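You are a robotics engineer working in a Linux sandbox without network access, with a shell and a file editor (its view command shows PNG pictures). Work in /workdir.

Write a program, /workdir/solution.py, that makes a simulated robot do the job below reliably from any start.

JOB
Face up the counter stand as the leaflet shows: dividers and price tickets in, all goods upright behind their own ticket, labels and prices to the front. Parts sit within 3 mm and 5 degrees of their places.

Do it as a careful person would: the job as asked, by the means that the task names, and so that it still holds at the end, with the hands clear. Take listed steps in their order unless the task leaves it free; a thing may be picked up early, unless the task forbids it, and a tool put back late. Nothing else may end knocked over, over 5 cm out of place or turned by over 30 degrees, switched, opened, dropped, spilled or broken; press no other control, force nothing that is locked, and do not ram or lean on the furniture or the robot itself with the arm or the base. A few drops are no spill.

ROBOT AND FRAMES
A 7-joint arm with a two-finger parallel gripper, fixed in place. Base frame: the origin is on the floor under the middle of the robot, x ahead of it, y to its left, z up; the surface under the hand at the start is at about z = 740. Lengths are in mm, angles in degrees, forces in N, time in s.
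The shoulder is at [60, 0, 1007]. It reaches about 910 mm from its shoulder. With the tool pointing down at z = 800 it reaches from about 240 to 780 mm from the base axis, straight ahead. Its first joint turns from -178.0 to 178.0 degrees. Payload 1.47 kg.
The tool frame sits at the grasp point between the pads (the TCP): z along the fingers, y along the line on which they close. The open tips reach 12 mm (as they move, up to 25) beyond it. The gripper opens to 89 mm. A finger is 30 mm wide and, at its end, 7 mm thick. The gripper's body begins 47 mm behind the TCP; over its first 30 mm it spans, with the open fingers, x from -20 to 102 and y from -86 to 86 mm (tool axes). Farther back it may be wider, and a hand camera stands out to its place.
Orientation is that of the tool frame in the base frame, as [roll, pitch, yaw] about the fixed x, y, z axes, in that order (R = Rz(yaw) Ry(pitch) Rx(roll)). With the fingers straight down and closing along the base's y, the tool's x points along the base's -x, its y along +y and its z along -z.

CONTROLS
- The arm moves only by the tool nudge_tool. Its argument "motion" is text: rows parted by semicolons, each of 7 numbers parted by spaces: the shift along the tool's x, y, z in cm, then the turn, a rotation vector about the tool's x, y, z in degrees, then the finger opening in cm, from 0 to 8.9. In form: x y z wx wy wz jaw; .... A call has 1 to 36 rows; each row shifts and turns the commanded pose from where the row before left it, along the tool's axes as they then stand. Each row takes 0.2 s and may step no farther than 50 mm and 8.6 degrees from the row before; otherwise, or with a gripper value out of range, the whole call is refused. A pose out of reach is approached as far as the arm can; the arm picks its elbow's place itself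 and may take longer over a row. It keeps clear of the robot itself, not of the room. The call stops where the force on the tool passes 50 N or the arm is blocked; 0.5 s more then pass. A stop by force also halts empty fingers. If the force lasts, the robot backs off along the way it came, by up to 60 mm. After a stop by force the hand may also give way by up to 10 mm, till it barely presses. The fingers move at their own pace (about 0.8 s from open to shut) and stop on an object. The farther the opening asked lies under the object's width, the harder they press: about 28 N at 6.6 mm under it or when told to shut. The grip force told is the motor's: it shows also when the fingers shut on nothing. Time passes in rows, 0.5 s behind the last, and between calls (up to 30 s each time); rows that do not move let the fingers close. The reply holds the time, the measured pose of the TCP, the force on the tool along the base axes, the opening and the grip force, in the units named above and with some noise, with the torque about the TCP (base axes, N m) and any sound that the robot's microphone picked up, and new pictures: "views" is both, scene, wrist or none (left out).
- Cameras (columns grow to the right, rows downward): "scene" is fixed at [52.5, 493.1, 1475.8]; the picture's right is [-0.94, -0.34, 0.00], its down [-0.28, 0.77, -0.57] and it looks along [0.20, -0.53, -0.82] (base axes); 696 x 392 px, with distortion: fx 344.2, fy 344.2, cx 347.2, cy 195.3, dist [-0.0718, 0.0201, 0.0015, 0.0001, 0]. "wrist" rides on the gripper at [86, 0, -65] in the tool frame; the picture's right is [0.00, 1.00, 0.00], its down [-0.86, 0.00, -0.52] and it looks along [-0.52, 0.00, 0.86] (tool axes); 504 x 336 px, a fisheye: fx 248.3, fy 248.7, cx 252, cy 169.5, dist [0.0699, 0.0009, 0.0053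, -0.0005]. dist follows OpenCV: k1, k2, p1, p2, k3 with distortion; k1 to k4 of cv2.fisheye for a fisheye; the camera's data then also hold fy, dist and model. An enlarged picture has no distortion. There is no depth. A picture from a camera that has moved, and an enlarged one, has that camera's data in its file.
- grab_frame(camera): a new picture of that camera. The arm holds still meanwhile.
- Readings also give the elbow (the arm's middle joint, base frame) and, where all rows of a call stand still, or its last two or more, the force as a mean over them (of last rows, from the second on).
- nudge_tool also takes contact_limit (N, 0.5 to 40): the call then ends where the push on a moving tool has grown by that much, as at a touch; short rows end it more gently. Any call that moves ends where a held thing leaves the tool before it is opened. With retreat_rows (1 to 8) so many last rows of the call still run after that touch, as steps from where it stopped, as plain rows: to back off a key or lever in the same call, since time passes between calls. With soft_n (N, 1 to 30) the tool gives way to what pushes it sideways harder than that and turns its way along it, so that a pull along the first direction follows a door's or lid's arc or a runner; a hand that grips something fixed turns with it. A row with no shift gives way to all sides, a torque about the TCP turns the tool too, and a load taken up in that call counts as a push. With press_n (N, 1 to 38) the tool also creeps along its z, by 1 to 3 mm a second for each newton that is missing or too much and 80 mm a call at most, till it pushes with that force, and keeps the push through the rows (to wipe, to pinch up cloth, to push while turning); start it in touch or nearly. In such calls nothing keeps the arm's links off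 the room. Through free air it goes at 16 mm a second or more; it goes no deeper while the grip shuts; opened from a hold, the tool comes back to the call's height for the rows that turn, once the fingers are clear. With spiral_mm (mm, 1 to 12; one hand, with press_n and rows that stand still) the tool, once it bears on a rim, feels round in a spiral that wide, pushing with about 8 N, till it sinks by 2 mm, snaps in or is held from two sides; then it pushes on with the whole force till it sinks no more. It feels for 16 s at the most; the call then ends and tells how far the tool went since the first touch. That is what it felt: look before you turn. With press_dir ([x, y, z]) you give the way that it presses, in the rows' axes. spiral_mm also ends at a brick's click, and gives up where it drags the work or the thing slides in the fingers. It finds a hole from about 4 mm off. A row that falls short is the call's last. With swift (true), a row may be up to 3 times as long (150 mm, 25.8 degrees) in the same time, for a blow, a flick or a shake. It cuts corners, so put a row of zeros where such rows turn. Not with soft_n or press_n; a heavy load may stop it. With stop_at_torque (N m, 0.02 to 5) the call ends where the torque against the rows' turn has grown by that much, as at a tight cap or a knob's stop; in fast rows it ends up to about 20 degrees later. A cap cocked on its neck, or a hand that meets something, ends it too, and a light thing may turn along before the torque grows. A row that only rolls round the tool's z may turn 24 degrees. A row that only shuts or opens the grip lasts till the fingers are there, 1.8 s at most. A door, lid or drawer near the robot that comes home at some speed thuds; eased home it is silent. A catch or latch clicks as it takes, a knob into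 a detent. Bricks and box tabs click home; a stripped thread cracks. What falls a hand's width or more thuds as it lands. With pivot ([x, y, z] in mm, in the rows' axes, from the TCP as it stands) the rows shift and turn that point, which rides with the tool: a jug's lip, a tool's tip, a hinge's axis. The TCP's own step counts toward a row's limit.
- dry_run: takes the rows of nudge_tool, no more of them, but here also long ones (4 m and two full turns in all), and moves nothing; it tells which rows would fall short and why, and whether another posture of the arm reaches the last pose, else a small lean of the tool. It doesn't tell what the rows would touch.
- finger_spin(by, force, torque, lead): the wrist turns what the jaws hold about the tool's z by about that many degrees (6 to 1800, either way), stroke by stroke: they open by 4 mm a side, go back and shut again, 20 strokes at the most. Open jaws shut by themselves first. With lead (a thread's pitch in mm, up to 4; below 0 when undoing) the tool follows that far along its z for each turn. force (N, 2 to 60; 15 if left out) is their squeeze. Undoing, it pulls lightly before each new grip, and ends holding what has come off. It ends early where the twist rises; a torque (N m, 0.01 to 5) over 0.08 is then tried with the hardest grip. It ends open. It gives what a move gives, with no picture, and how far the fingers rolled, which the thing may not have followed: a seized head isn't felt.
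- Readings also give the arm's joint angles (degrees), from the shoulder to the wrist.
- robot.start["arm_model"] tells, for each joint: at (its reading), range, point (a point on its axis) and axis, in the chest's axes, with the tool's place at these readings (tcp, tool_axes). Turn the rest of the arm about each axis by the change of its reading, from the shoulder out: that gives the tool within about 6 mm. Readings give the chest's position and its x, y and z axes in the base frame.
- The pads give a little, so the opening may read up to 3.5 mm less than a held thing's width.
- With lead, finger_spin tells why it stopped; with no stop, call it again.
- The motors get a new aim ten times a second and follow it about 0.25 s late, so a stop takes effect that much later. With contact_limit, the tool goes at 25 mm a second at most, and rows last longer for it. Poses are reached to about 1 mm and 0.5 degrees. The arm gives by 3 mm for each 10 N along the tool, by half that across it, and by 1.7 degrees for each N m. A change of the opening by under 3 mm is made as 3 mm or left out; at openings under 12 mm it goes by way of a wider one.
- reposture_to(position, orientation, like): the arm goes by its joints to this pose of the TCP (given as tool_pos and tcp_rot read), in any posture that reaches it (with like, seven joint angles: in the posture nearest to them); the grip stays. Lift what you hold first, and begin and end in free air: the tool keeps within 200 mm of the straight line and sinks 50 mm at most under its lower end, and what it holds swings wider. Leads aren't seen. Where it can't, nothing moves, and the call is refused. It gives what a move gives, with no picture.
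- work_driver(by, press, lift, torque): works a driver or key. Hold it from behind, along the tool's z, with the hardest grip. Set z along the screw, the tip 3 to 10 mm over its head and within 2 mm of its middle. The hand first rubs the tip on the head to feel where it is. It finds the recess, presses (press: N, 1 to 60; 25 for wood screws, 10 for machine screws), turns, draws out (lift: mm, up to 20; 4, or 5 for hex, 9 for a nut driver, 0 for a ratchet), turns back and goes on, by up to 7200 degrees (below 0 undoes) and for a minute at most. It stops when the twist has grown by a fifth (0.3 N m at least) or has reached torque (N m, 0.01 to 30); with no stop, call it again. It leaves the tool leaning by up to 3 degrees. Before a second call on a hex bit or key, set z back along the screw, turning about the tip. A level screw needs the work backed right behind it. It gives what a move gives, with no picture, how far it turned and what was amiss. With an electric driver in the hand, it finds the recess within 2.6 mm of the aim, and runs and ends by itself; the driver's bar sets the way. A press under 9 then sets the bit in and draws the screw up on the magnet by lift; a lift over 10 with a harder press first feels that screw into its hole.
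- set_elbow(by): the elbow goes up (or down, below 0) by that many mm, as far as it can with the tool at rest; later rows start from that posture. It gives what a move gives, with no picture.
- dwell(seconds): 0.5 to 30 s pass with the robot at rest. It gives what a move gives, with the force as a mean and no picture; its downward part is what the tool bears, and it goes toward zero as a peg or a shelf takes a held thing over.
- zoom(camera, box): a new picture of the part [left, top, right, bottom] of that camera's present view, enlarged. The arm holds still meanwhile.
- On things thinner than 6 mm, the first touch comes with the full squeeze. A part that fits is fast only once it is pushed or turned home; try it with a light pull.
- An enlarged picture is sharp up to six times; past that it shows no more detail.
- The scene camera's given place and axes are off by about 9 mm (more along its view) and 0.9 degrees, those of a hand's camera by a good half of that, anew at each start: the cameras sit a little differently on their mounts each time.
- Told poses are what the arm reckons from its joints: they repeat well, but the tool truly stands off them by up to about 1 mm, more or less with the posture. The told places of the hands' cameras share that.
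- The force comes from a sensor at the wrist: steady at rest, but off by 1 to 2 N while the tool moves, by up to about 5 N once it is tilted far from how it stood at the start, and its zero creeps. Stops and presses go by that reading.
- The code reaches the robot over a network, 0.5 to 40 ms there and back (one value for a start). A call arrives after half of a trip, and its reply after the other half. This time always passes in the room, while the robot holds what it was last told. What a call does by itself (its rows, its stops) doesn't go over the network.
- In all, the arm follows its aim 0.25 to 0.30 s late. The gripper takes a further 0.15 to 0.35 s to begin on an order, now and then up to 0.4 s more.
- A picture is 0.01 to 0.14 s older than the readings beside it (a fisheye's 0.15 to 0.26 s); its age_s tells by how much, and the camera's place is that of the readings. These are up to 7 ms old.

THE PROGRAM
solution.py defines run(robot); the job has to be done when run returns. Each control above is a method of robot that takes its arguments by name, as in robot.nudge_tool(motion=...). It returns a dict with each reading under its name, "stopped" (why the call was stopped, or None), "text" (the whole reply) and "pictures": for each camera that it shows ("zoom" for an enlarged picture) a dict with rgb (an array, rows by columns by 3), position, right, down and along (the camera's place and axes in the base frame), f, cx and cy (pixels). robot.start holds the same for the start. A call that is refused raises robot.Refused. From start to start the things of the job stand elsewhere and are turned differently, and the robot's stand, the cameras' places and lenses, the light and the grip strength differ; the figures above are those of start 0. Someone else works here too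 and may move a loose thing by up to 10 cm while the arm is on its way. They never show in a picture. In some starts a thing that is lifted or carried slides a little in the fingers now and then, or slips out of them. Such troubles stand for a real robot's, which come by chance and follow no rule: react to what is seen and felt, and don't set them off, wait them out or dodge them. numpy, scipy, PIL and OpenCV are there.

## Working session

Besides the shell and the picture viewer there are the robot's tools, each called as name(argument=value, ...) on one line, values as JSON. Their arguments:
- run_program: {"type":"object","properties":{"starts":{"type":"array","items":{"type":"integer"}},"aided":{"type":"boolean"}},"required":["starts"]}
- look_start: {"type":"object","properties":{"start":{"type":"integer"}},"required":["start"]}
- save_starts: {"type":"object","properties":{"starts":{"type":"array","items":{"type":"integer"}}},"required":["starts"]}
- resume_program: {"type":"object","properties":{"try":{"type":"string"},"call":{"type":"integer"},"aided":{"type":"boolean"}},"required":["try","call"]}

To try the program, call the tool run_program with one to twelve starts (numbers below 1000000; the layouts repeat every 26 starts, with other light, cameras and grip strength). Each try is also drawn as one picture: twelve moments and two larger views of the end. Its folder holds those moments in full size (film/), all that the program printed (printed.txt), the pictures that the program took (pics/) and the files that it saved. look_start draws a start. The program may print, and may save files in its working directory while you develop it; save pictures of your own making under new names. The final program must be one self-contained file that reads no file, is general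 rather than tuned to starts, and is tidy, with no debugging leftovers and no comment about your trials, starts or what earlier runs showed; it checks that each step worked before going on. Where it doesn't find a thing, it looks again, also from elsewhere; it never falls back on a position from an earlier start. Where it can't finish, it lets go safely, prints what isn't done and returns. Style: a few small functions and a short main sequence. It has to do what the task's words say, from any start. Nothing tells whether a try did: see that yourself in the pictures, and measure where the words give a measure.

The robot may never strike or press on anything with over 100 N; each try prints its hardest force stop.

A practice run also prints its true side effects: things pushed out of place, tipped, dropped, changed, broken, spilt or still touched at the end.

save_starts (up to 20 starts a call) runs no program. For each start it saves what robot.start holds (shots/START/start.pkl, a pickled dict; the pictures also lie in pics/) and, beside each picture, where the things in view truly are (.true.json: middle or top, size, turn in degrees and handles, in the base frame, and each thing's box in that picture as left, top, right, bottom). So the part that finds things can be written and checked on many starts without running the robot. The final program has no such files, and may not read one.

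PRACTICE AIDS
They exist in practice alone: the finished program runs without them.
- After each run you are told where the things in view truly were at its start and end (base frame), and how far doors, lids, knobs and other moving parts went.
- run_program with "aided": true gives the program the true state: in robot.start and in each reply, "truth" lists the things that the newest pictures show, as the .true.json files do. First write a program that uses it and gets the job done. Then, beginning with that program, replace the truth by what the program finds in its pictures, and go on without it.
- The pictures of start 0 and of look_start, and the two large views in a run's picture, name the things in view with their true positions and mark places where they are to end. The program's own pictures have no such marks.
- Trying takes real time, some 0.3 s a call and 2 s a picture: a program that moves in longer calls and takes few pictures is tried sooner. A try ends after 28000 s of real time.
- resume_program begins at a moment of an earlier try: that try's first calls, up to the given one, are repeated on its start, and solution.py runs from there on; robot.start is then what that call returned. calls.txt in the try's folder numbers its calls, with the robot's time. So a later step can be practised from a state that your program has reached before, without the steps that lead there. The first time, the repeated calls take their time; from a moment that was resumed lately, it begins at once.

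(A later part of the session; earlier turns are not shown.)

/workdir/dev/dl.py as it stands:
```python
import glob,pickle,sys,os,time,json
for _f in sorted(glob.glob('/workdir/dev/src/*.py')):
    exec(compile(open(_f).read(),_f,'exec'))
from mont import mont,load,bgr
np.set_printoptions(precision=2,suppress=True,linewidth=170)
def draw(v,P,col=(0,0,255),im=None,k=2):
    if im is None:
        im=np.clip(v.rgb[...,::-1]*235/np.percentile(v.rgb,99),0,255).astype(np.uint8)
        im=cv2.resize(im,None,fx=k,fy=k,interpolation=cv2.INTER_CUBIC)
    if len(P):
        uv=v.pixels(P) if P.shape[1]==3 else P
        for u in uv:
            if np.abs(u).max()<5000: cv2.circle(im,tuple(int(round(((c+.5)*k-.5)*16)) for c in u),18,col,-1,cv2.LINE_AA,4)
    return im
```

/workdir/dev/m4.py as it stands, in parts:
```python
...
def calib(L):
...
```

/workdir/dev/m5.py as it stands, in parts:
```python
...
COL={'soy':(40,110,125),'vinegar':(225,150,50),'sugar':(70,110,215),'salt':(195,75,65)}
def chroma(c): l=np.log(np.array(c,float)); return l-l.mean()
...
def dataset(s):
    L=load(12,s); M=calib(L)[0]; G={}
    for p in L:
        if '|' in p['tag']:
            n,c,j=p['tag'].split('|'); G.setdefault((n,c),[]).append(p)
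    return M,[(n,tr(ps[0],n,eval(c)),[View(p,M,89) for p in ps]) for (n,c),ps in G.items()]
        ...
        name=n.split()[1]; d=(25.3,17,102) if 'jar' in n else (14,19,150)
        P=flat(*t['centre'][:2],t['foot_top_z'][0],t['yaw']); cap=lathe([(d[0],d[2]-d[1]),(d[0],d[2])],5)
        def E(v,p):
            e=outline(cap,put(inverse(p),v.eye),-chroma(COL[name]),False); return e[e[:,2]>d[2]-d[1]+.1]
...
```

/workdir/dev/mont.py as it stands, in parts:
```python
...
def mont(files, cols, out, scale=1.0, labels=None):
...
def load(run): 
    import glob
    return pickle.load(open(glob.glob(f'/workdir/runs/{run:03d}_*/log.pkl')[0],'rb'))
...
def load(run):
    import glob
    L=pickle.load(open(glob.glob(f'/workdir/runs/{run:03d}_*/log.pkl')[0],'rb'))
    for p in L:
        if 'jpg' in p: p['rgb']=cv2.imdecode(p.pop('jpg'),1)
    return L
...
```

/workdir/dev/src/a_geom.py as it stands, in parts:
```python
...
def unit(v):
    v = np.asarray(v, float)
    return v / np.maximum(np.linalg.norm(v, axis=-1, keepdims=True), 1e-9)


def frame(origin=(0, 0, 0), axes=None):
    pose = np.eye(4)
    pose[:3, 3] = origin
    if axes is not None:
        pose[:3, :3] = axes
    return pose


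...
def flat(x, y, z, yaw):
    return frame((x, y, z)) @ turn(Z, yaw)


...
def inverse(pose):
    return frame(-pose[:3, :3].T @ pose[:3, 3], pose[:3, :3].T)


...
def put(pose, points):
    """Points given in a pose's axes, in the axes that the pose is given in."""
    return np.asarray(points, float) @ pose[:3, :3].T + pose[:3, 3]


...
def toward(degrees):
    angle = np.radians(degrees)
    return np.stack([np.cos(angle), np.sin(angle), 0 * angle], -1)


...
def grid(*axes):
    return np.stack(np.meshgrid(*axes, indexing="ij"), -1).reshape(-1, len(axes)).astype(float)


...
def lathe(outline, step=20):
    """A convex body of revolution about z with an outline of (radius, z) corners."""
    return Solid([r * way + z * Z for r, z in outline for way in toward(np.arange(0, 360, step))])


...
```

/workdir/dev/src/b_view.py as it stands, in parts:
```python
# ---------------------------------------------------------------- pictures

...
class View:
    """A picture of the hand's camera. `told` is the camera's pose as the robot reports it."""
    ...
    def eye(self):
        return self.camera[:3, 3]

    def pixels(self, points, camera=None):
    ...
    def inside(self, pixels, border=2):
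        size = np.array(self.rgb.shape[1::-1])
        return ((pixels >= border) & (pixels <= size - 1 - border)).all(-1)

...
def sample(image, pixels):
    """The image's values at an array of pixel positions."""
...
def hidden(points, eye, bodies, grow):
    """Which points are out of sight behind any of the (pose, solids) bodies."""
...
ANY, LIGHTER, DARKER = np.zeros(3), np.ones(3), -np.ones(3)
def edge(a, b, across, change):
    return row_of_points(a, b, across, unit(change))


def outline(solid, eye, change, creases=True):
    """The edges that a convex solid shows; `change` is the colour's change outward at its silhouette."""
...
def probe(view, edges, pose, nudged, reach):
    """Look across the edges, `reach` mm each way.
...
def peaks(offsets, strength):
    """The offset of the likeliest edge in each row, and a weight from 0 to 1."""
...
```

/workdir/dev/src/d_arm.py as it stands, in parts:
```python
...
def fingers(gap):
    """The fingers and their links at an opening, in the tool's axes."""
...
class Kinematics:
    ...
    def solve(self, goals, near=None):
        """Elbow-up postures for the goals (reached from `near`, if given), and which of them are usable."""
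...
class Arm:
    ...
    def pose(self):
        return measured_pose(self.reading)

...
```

View /workdir/dev/a.png

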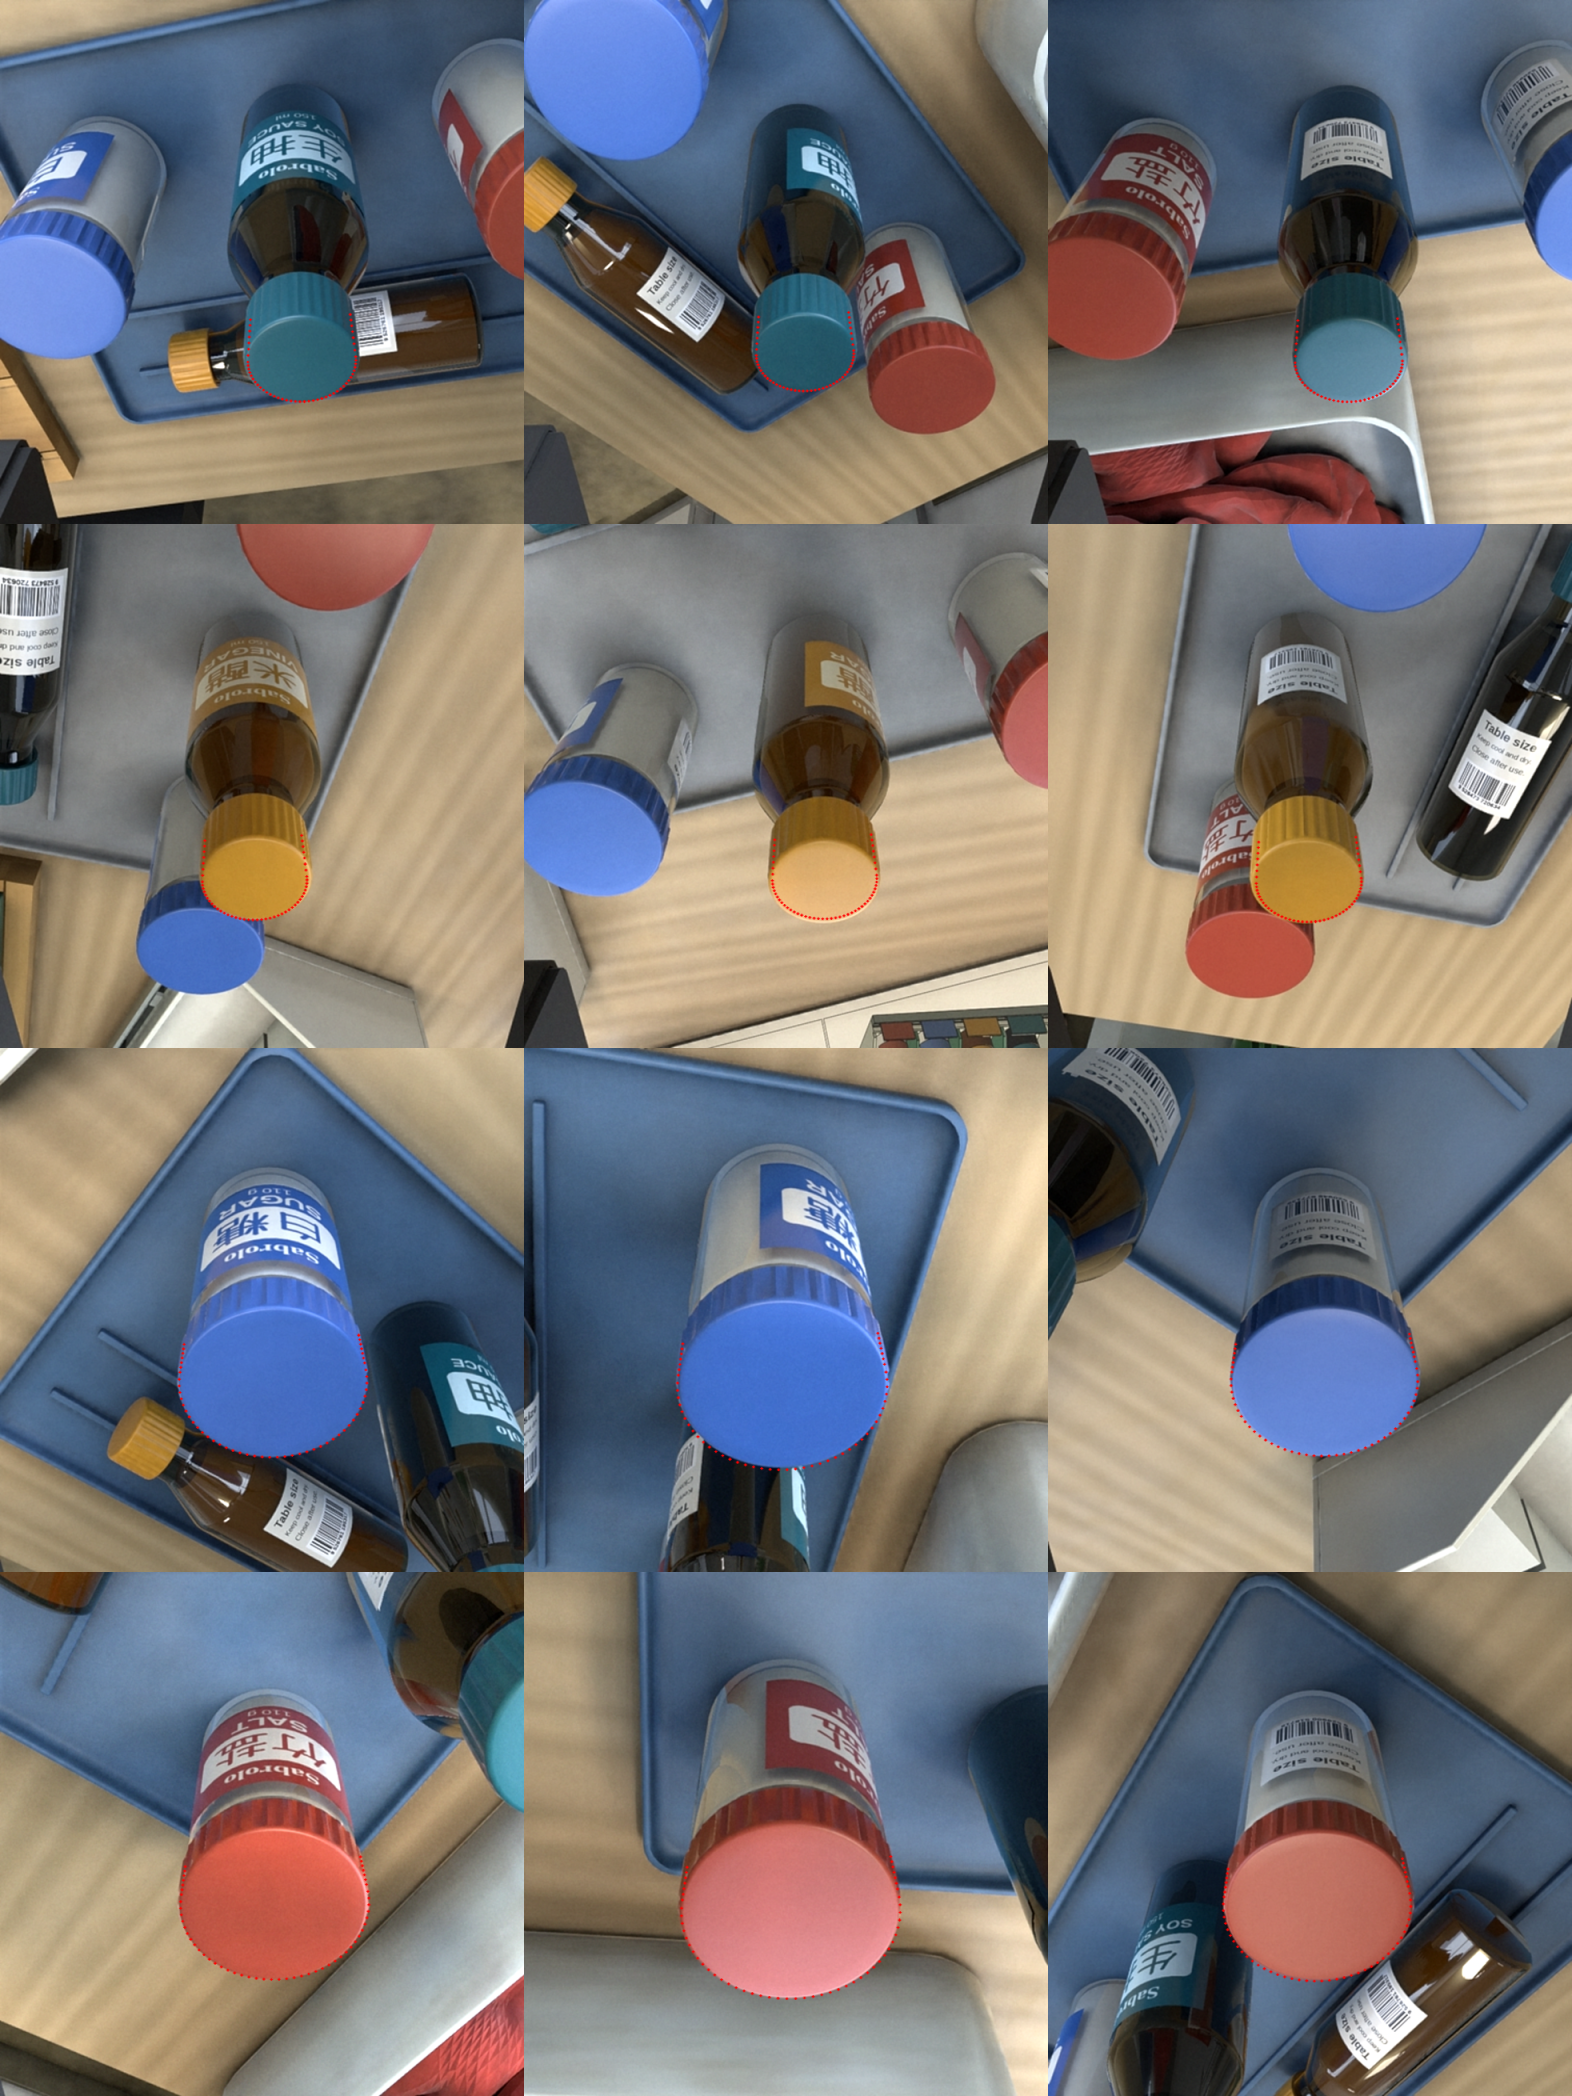

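View /workdir/dev/b.png

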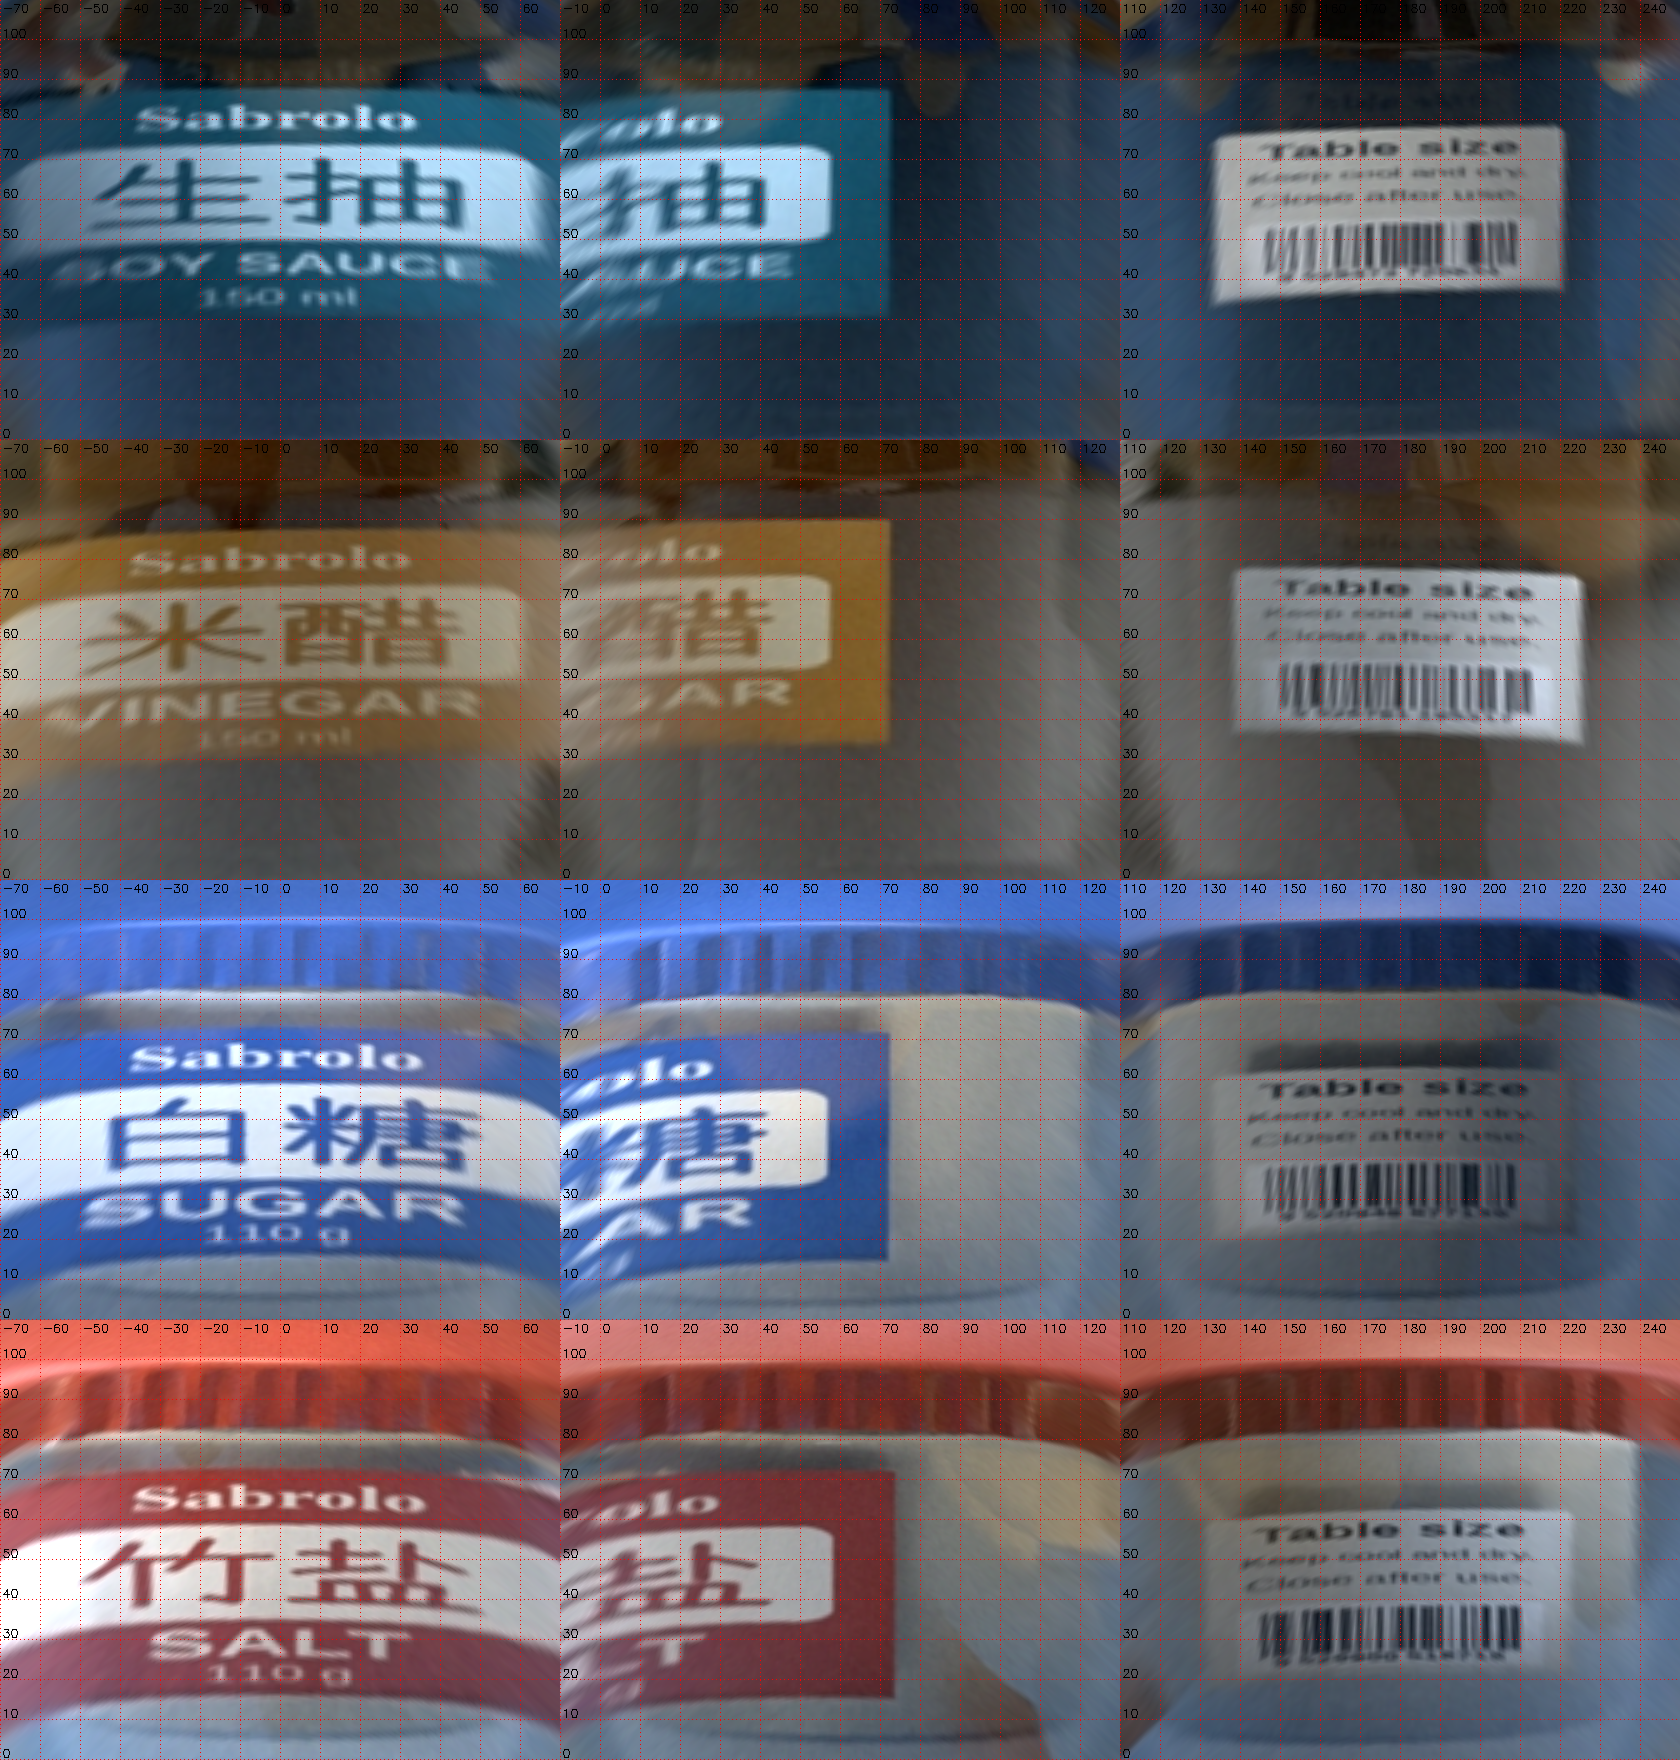

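```bash
cd /workdir/dev; cat > m6.py <<'EOF'
from m5 import *
def arc(r,z,a0,a1,up,change):
    a=np.arange(a0,a1+.1,4.0)-90; w=toward(a)
    return np.c_[r*w+z*Z,toward(a+90),np.tile(np.r_[up*Z,unit(change)],(len(a),1))]
def patch(r,z0,z1,mid,half,change,cut=0):
    rows={'lo':arc(r,z0,mid-half+2+cut*2,mid+half-2-cut*2,-1,change),'hi':arc(r,z1,mid-half+2+cut*2,mid+half-2-cut*2,1,change)}
    rows['v']=np.concatenate([edge(r*toward(mid-90+s*half)+(z0+cut+1)*Z,r*toward(mid-90+s*half)+(z1-cut-1)*Z,s*toward(mid+s*half),change) for s in(-1,1)])
    return rows
DIM={'jar':dict(R=25.3,c0=85,c1=101,r=24.8,f0=19,f1=75,fa=72,b0=38,b1=61,ba=57,k0=26,k1=65,ka=45),
     'bottle':dict(R=14.3,c0=131,c1=149.5,r=22.9,f0=32,f1=88,fa=72,b0=51,b1=74.5,ba=57,k0=38,k1=79,ka=45)}
def groups(name,d,eye):
    g=type('o',(),d); c=COL[name]; E={}
    e=outline(lathe([(g.R,g.c0),(g.R,g.c1)],5),eye,-chroma(c),False)
    E['c0']=e[e[:,2]<g.c0+.01]; E['c1']=e[e[:,2]>g.c1-.01]; E['cs']=e[(e[:,2]<g.c1-.01)&(e[:,2]>g.c0+.01)]
    for k,rows in (('f',patch(g.r,g.f0,g.f1,0,g.fa,-chroma(c))),('b',patch(g.r,g.b0,g.b1,0,g.ba,np.log(np.array(c)/255),3)),('k',patch(g.r,g.k0,g.k1,180,g.ka,DARKER))):
        for kk,e in rows.items():
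            n=unit(e[:,:3]*[1,1,0]); E[k+kk]=e[(unit((eye-e[:,:3])*[1,1,0])*n).sum(1)>.3]
    return E
def field(key,grp,P):
    rad=unit(P*[1,1,0]); tang=np.cross(Z,rad)*np.linalg.norm(P[:,:2],axis=1)[:,None]*np.pi/180
    if key=='R': return rad*(grp[0]=='c')
    if key=='r': return rad*(grp[0]!='c')
    if key in('c0','c1'): return 0*P+Z*(grp==key)
    if key[1]=='0': return 0*P+Z*(grp==key[0]+'lo')
    if key[1]=='1': return 0*P+Z*(grp==key[0]+'hi')
    return tang*np.sign(P[:,:1])*(-1 if key[0]=='k' else 1)*(grp==key[0]+'v')
data=[]
for s in (20,3,7):
    M,D=dataset(s); data+=[(s,n,t,V) for n,t,V in D if 'small' in n and t['tilt']<45]
for shape in DIM:
    d=DIM[shape]; keys=list(d); items=[(n.split()[1],flat(*t['centre'][:2],t['foot_top_z'][0],t['yaw']),v,i) for i,(s,n,t,V) in enumerate(data) if shape in n for v in V]
    nk=len(keys); no=len(data); x=np.zeros(nk+4*no+3*len(items)); sp=np.r_[np.full(nk,20),np.tile([2,2,.3,1],no),np.full(3*len(items),.3)]
    for reach in (4,3,2,1.5,1,1,.8):
        dd={k:d[k]+x[j] for j,k in enumerate(keys)}; Ms=[];Ws=[];Js=[];N=[]
        for m,(name,P,v,i) in enumerate(items):
            cols=list(range(nk+4*i,nk+4*i+4))+list(range(nk+4*no+3*m,nk+4*no+3*m+3))
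            f=lambda y:P@flat(*(y[:3]+y[4:]),y[3]); y=x[cols]; pose=f(y)
            for grp,e in groups(name,dd,put(inverse(pose),v.eye)).items():
                if not len(e): continue
                off,st,sh=probe(v,e,pose,np.array([f(y+.01*u) for u in np.eye(7)]+[pose@frame(.01*a) for a in(X,Y,Z)]),reach); mi,w=peaks(off,st)
                J=np.zeros((len(e),len(x))); J[:,cols]=sh[:,:7]*100
                for j,k in enumerate(keys): J[:,j]=(field(k,grp,e[:,:3])*sh[:,7:]*100).sum(1)
                Ms.append(mi);Ws.append(w);Js.append(J);N+=[grp]*len(e)
        Ms,Ws,Js=map(np.concatenate,(Ms,Ws,Js)); N=np.array(N); step=np.zeros(len(x))
        for _ in range(5):
            pull=Ws/(1+((Ms-Js@step)/(reach/4))**2)/.3**2
            step=np.linalg.solve(Js.T@(Js*pull[:,None])+np.diag(sp**-2.),Js.T@(pull*Ms)-x/sp**2)
        x+=step
    print(shape,{k:round(float(d[k]+x[j]),2) for j,k in enumerate(keys)})
    print({str(g):(int((N==g).sum()),round(float(Ws[N==g].mean()),2),round(float(np.median(np.abs(Ms[(N==g)&(Ws>0)]))),2)) for g in np.unique(N)})
    for i in sorted({it[3] for it in items}): print(data[i][:2],x[nk+4*i:nk+4*i+4])
    print('per view sd',x[nk+4*no:].reshape(-1,3).std(0))
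EOF
python m6.py
```

```text
jar {'R': 25.6, 'c0': 85.7, 'c1': 100.3, 'r': 25.21, 'f0': 19.42, 'f1': 74.95, 'fa': 71.96, 'b0': 37.51, 'b1': 61.21, 'ba': 58.46, 'k0': 25.23, 'k1': 65.08, 'ka': 40.09}
{'bhi': (416, 1.0, 0.03), 'blo': (416, 1.0, 0.04), 'bv': (204, 1.0, 0.04), 'c0': (1330, 0.96, 0.08), 'c1': (1766, 0.91, 0.11), 'cs': (516, 0.86, 0.22), 'fhi': (547, 0.93, 0.06), 'flo': (547, 0.91, 0.07), 'fv': (336, 0.86, 0.08), 'khi': (330, 0.99, 0.04), 'klo': (330, 0.85, 0.15), 'kv': (396, 0.83, 0.08)}
(20, 'small sugar jar') [ 0.7   0.24  0.22 -0.48]
(20, 'small sugar jar') [-0.5  -0.63  0.61 -0.29]
(20, 'small salt jar') [ 0.59 -0.57  0.12 -0.43]
(20, 'small salt jar') [-0.74  0.52  0.49 -0.5 ]
(3, 'small sugar jar') [ 1.2  -0.97  0.01 -0.11]
(3, 'small sugar jar') [-0.59  0.44  0.38 -0.06]
(3, 'small salt jar') [ 1.49  0.59  0.22 -0.17]
(7, 'small sugar jar') [-0.46  0.32 -0.55 -0.13]
(7, 'small sugar jar') [ 0.66  0.5  -0.24 -0.04]
(7, 'small salt jar') [-0.11  0.3  -0.81  0.02]
(7, 'small salt jar') [-0.78  0.1  -0.45 -0.08]
per view sd [0.12 0.13 0.22]
bottle {'R': 14.82, 'c0': 128.18, 'c1': 148.13, 'r': 23.24, 'f0': 32.54, 'f1': 89.81, 'fa': 73.17, 'b0': 51.41, 'b1': 75.28, 'ba': 58.29, 'k0': 38.24, 'k1': 79.15, 'ka': 40.66}
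{'bhi': (210, 1.0, 0.05), 'blo': (210, 0.98, 0.04), 'bv': (108, 1.0, 0.05), 'c0': (693, 0.92, 0.22), 'c1': (819, 0.84, 0.11), 'cs': (336, 0.89, 0.12), 'fhi': (277, 0.9, 0.16), 'flo': (277, 0.83, 0.13), 'fv': (176, 0.86, 0.12), 'khi': (151, 1.0, 0.05), 'klo': (151, 1.0, 0.06), 'kv': (180, 1.0, 0.06)}
(20, 'small soy sauce bottle') [ 0.22 -0.83  0.48 -0.38]
(20, 'small vinegar bottle') [-0.67  0.12  0.12 -0.5 ]
(3, 'small soy sauce bottle') [-1.43 -0.14  0.24 -0.17]
(3, 'small vinegar bottle') [-0.37  0.89 -0.04 -0.02]
(7, 'small soy sauce bottle') [ 0.42  0.08 -0.28 -0.01]
(7, 'small vinegar bottle') [ 0.98 -0.7  -0.52 -0.06]
per view sd [0.16 0.17 0.15]
```

```bash
cd /workdir/dev; cat > m7.py <<'EOF'
from m4 import *
rows={}
for s in range(26):
    st=pickle.load(open(f'/workdir/shots/{s}/start.pkl','rb')); v=View(st['pictures']['wrist'],np.eye(4),89)
    T=json.load(open(f'/workdir/shots/{s}/pics/000_scene.true.json'))['things']
    def add(k,P):
        px=v.pixels(P); ok=v.inside(px,3)&~hidden(P,v.eye,[(v.tool,fingers(89))],6)
        if ok.all(): rows.setdefault(k,[]).append((s,np.median(sample(v.rgb,px),0)))
    for t in T:
        P=flat(*t['centre'][:2],t['foot_top_z'][0],t['yaw']); n=t['name']
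        if 'stand' in n:
            add('white',put(P,grid(range(-100,101,20),(-30,0),[8]))); add('header',put(P,grid((-120,-110,110,120),[75],(100,110,115))))
        elif 'divider' in n: add('divider',put(P,grid([0],(0,20,40),(55,65))))
        elif 'small' in n and t['tilt']<45: add(n.split()[1],put(P,grid((-4,0,4),(-4,0,4),[t['size'][2]])))
    g=v.rgb.reshape(-1,3); l=g.sum(1); rows.setdefault('mean',[]).append((s,g.mean(0))); rows.setdefault('top',[]).append((s,g[l>np.percentile(l,97)].mean(0)))
def hs(c):
    l=np.log(c+8); a=(l[0]-l[1])/2**.5; b=(l[0]+l[1]-2*l[2])/6**.5; return np.array([np.degrees(np.arctan2(b,a)),np.hypot(a,b),c.mean()])
for k,r in rows.items():
    C=np.array([c for s,c in r]); print(k,len(C),np.median(C,0)); H=np.array([hs(c) for c in C]); print('  hue',H[:,0].round().astype(int)); print('  sat',H[:,1]); print('  val',H[:,2].round().astype(int))
EOF
python m7.py
```

```text
white 15 [125.66 126.48 114.54]
  hue [  83  113 -151  127  140  116   86   96   85   88   65   89   89   73  134]
  sat [0.07 0.03 0.05 0.03 0.02 0.07 0.1  0.07 0.06 0.04 0.22 0.07 0.1  0.05 0.05]
  val [120 142 129 104 132  99 122 131 126 131 104 122 111 127 114]
divider 33 [55.94 68.06 54.09]
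  hue [165 151 133 170 165  96 142 157 143 149 159 168 172 150 153 164 163 132 121 104  87 119 164 158 155 154 172 153 153 157 177 106  95]
  sat [0.16 0.15 0.17 0.14 0.15 0.21 0.16 0.16 0.19 0.2  0.23 0.18 0.2  0.18 0.2  0.27 0.26 0.18 0.17 0.22 0.37 0.14 0.19 0.2  0.23 0.14 0.18 0.2  0.24 0.25 0.21 0.23 0.29]
  val [100  89  74 110  93  35  59  69  45  33  32  82 102  88  41  25  26  42  85  59  38 100  72  59  41  82  79  40  27  26  73  45  37]
soy 15 [32.99 64.12 69.82]
  hue [-141 -141 -136 -133 -144 -143 -142 -135 -143 -137 -144 -124 -143 -142 -138]
  sat [0.35 0.72 0.37 0.33 0.54 0.6  0.65 0.36 0.56 0.32 0.62 0.16 0.58 0.6  0.16]
  val [58 55 90 40 55 63 51 81 60 79 44 95 49 38 51]
sugar 30 [ 58.82  82.99 132.87]
  hue [-114 -114 -115 -116 -117 -114 -116 -117 -116 -117 -116 -113 -116 -114 -113 -113 -108 -116 -116 -116 -113 -116 -113 -115 -115 -115 -118 -117 -116 -112]
  sat [0.57 0.59 0.45 0.62 0.7  0.54 0.5  0.72 0.53 0.59 0.66 0.39 0.64 0.58 0.39 0.51 0.33 0.64 0.45 0.57 0.44 0.54 0.42 0.46 0.66 0.47 0.63 0.62 0.5  0.24]
  val [ 91  85 118  89  78 109  97  68  91  98  89 106  69  81  92 100  89  85 112  84  95  82 121 105  76 116  72  71 112 184]
salt 15 [110.42  47.25  36.05]
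  hue [42 32 40 43 44 43 42 36 44 32 41 34 42 42 40]
  sat [0.71 0.44 0.55 0.64 0.75 0.72 0.72 0.54 0.83 0.4  0.71 0.51 0.7  0.68 0.64]
  val [62 84 76 50 58 56 65 72 72 97 62 79 55 52 78]
mean 26 [75.84 72.82 66.14]
  hue [ 71  76  78 101  76  92 111  76  78  78  71  73  78  79  63  77  78  64  71  81  69  80  96  88  86  71]
  sat [0.12 0.1  0.1  0.04 0.09 0.09 0.05 0.12 0.11 0.11 0.08 0.07 0.1  0.05 0.28 0.11 0.15 0.11 0.13 0.09 0.12 0.09 0.05 0.1  0.08 0.13]
  val [82 97 68 74 67 71 59 75 90 55 76 77 51 70 69 81 74 71 66 75 66 60 69 68 82 83]
top 26 [175.14 176.44 167.27]
  hue [  90  157  128 -133  123 -166 -144 -145  100 -139 -129 -164 -130 -150   64  138   82 -163 -148 -136   77  170 -168  162 -175   69]
  sat [0.04 0.01 0.02 0.15 0.03 0.05 0.07 0.07 0.05 0.03 0.05 0.01 0.08 0.04 0.22 0.02 0.1  0.01 0.04 0.09 0.06 0.02 0.03 0.04 0.04 0.08]
  val [175 206 152 230 157 158 144 223 170 143 201 207 157 219 140 184 160 163 187 203 154 138 183 133 207 180]
header 2 [22.63 57.64 38.59]
  hue [-178 -176]
  sat [0.52 0.56]
  val [45 35]
vinegar 4 [157.49 115.27  68.82]
  hue [73 68 77 71]
  sat [0.51 0.79 0.29 0.44]
  val [117 107 137  98]
```

```bash
cd /workdir/dev; cat > m8.py <<'EOF'
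from m4 import *
L=load(12,3); M=calib(L)[0]; V=[View(p,M,89) for p in L if p['tag']=='survey']
T=flat(198,396,0,45)
xs=np.arange(-200,520,1.5); ys=np.arange(-620,620,1.5); g=grid(xs[::-1],ys[::-1]); out=[]
for z in (740,820,860,900):
    ims=[]
    for v in V[:2]:
        px=v.pixels(put(T,np.c_[g,np.full(len(g),z)])); ims.append((sample(v.rgb,px)*v.inside(px)[:,None]).reshape(len(xs),len(ys),3))
    im=np.clip(np.mean(ims,0)[...,::-1]*1.4,0,255).astype(np.uint8).copy()
    for x in range(-200,520,100): i=int((xs[-1]-x)/1.5); im[i,::5]=(0,0,255); cv2.putText(im,str(x),(2,i-2),0,.4,(0,255,255),1)
    for y in range(-600,620,100): i=int((ys[-1]-y)/1.5); im[::5,i]=(0,0,255); cv2.putText(im,str(y),(i+2,470),0,.4,(0,255,255),1)
    out.append(im)
mont(out,2,'a.png',labels=[740,820,860,900])
EOF
python m8.py
```

```text
(no output)
```

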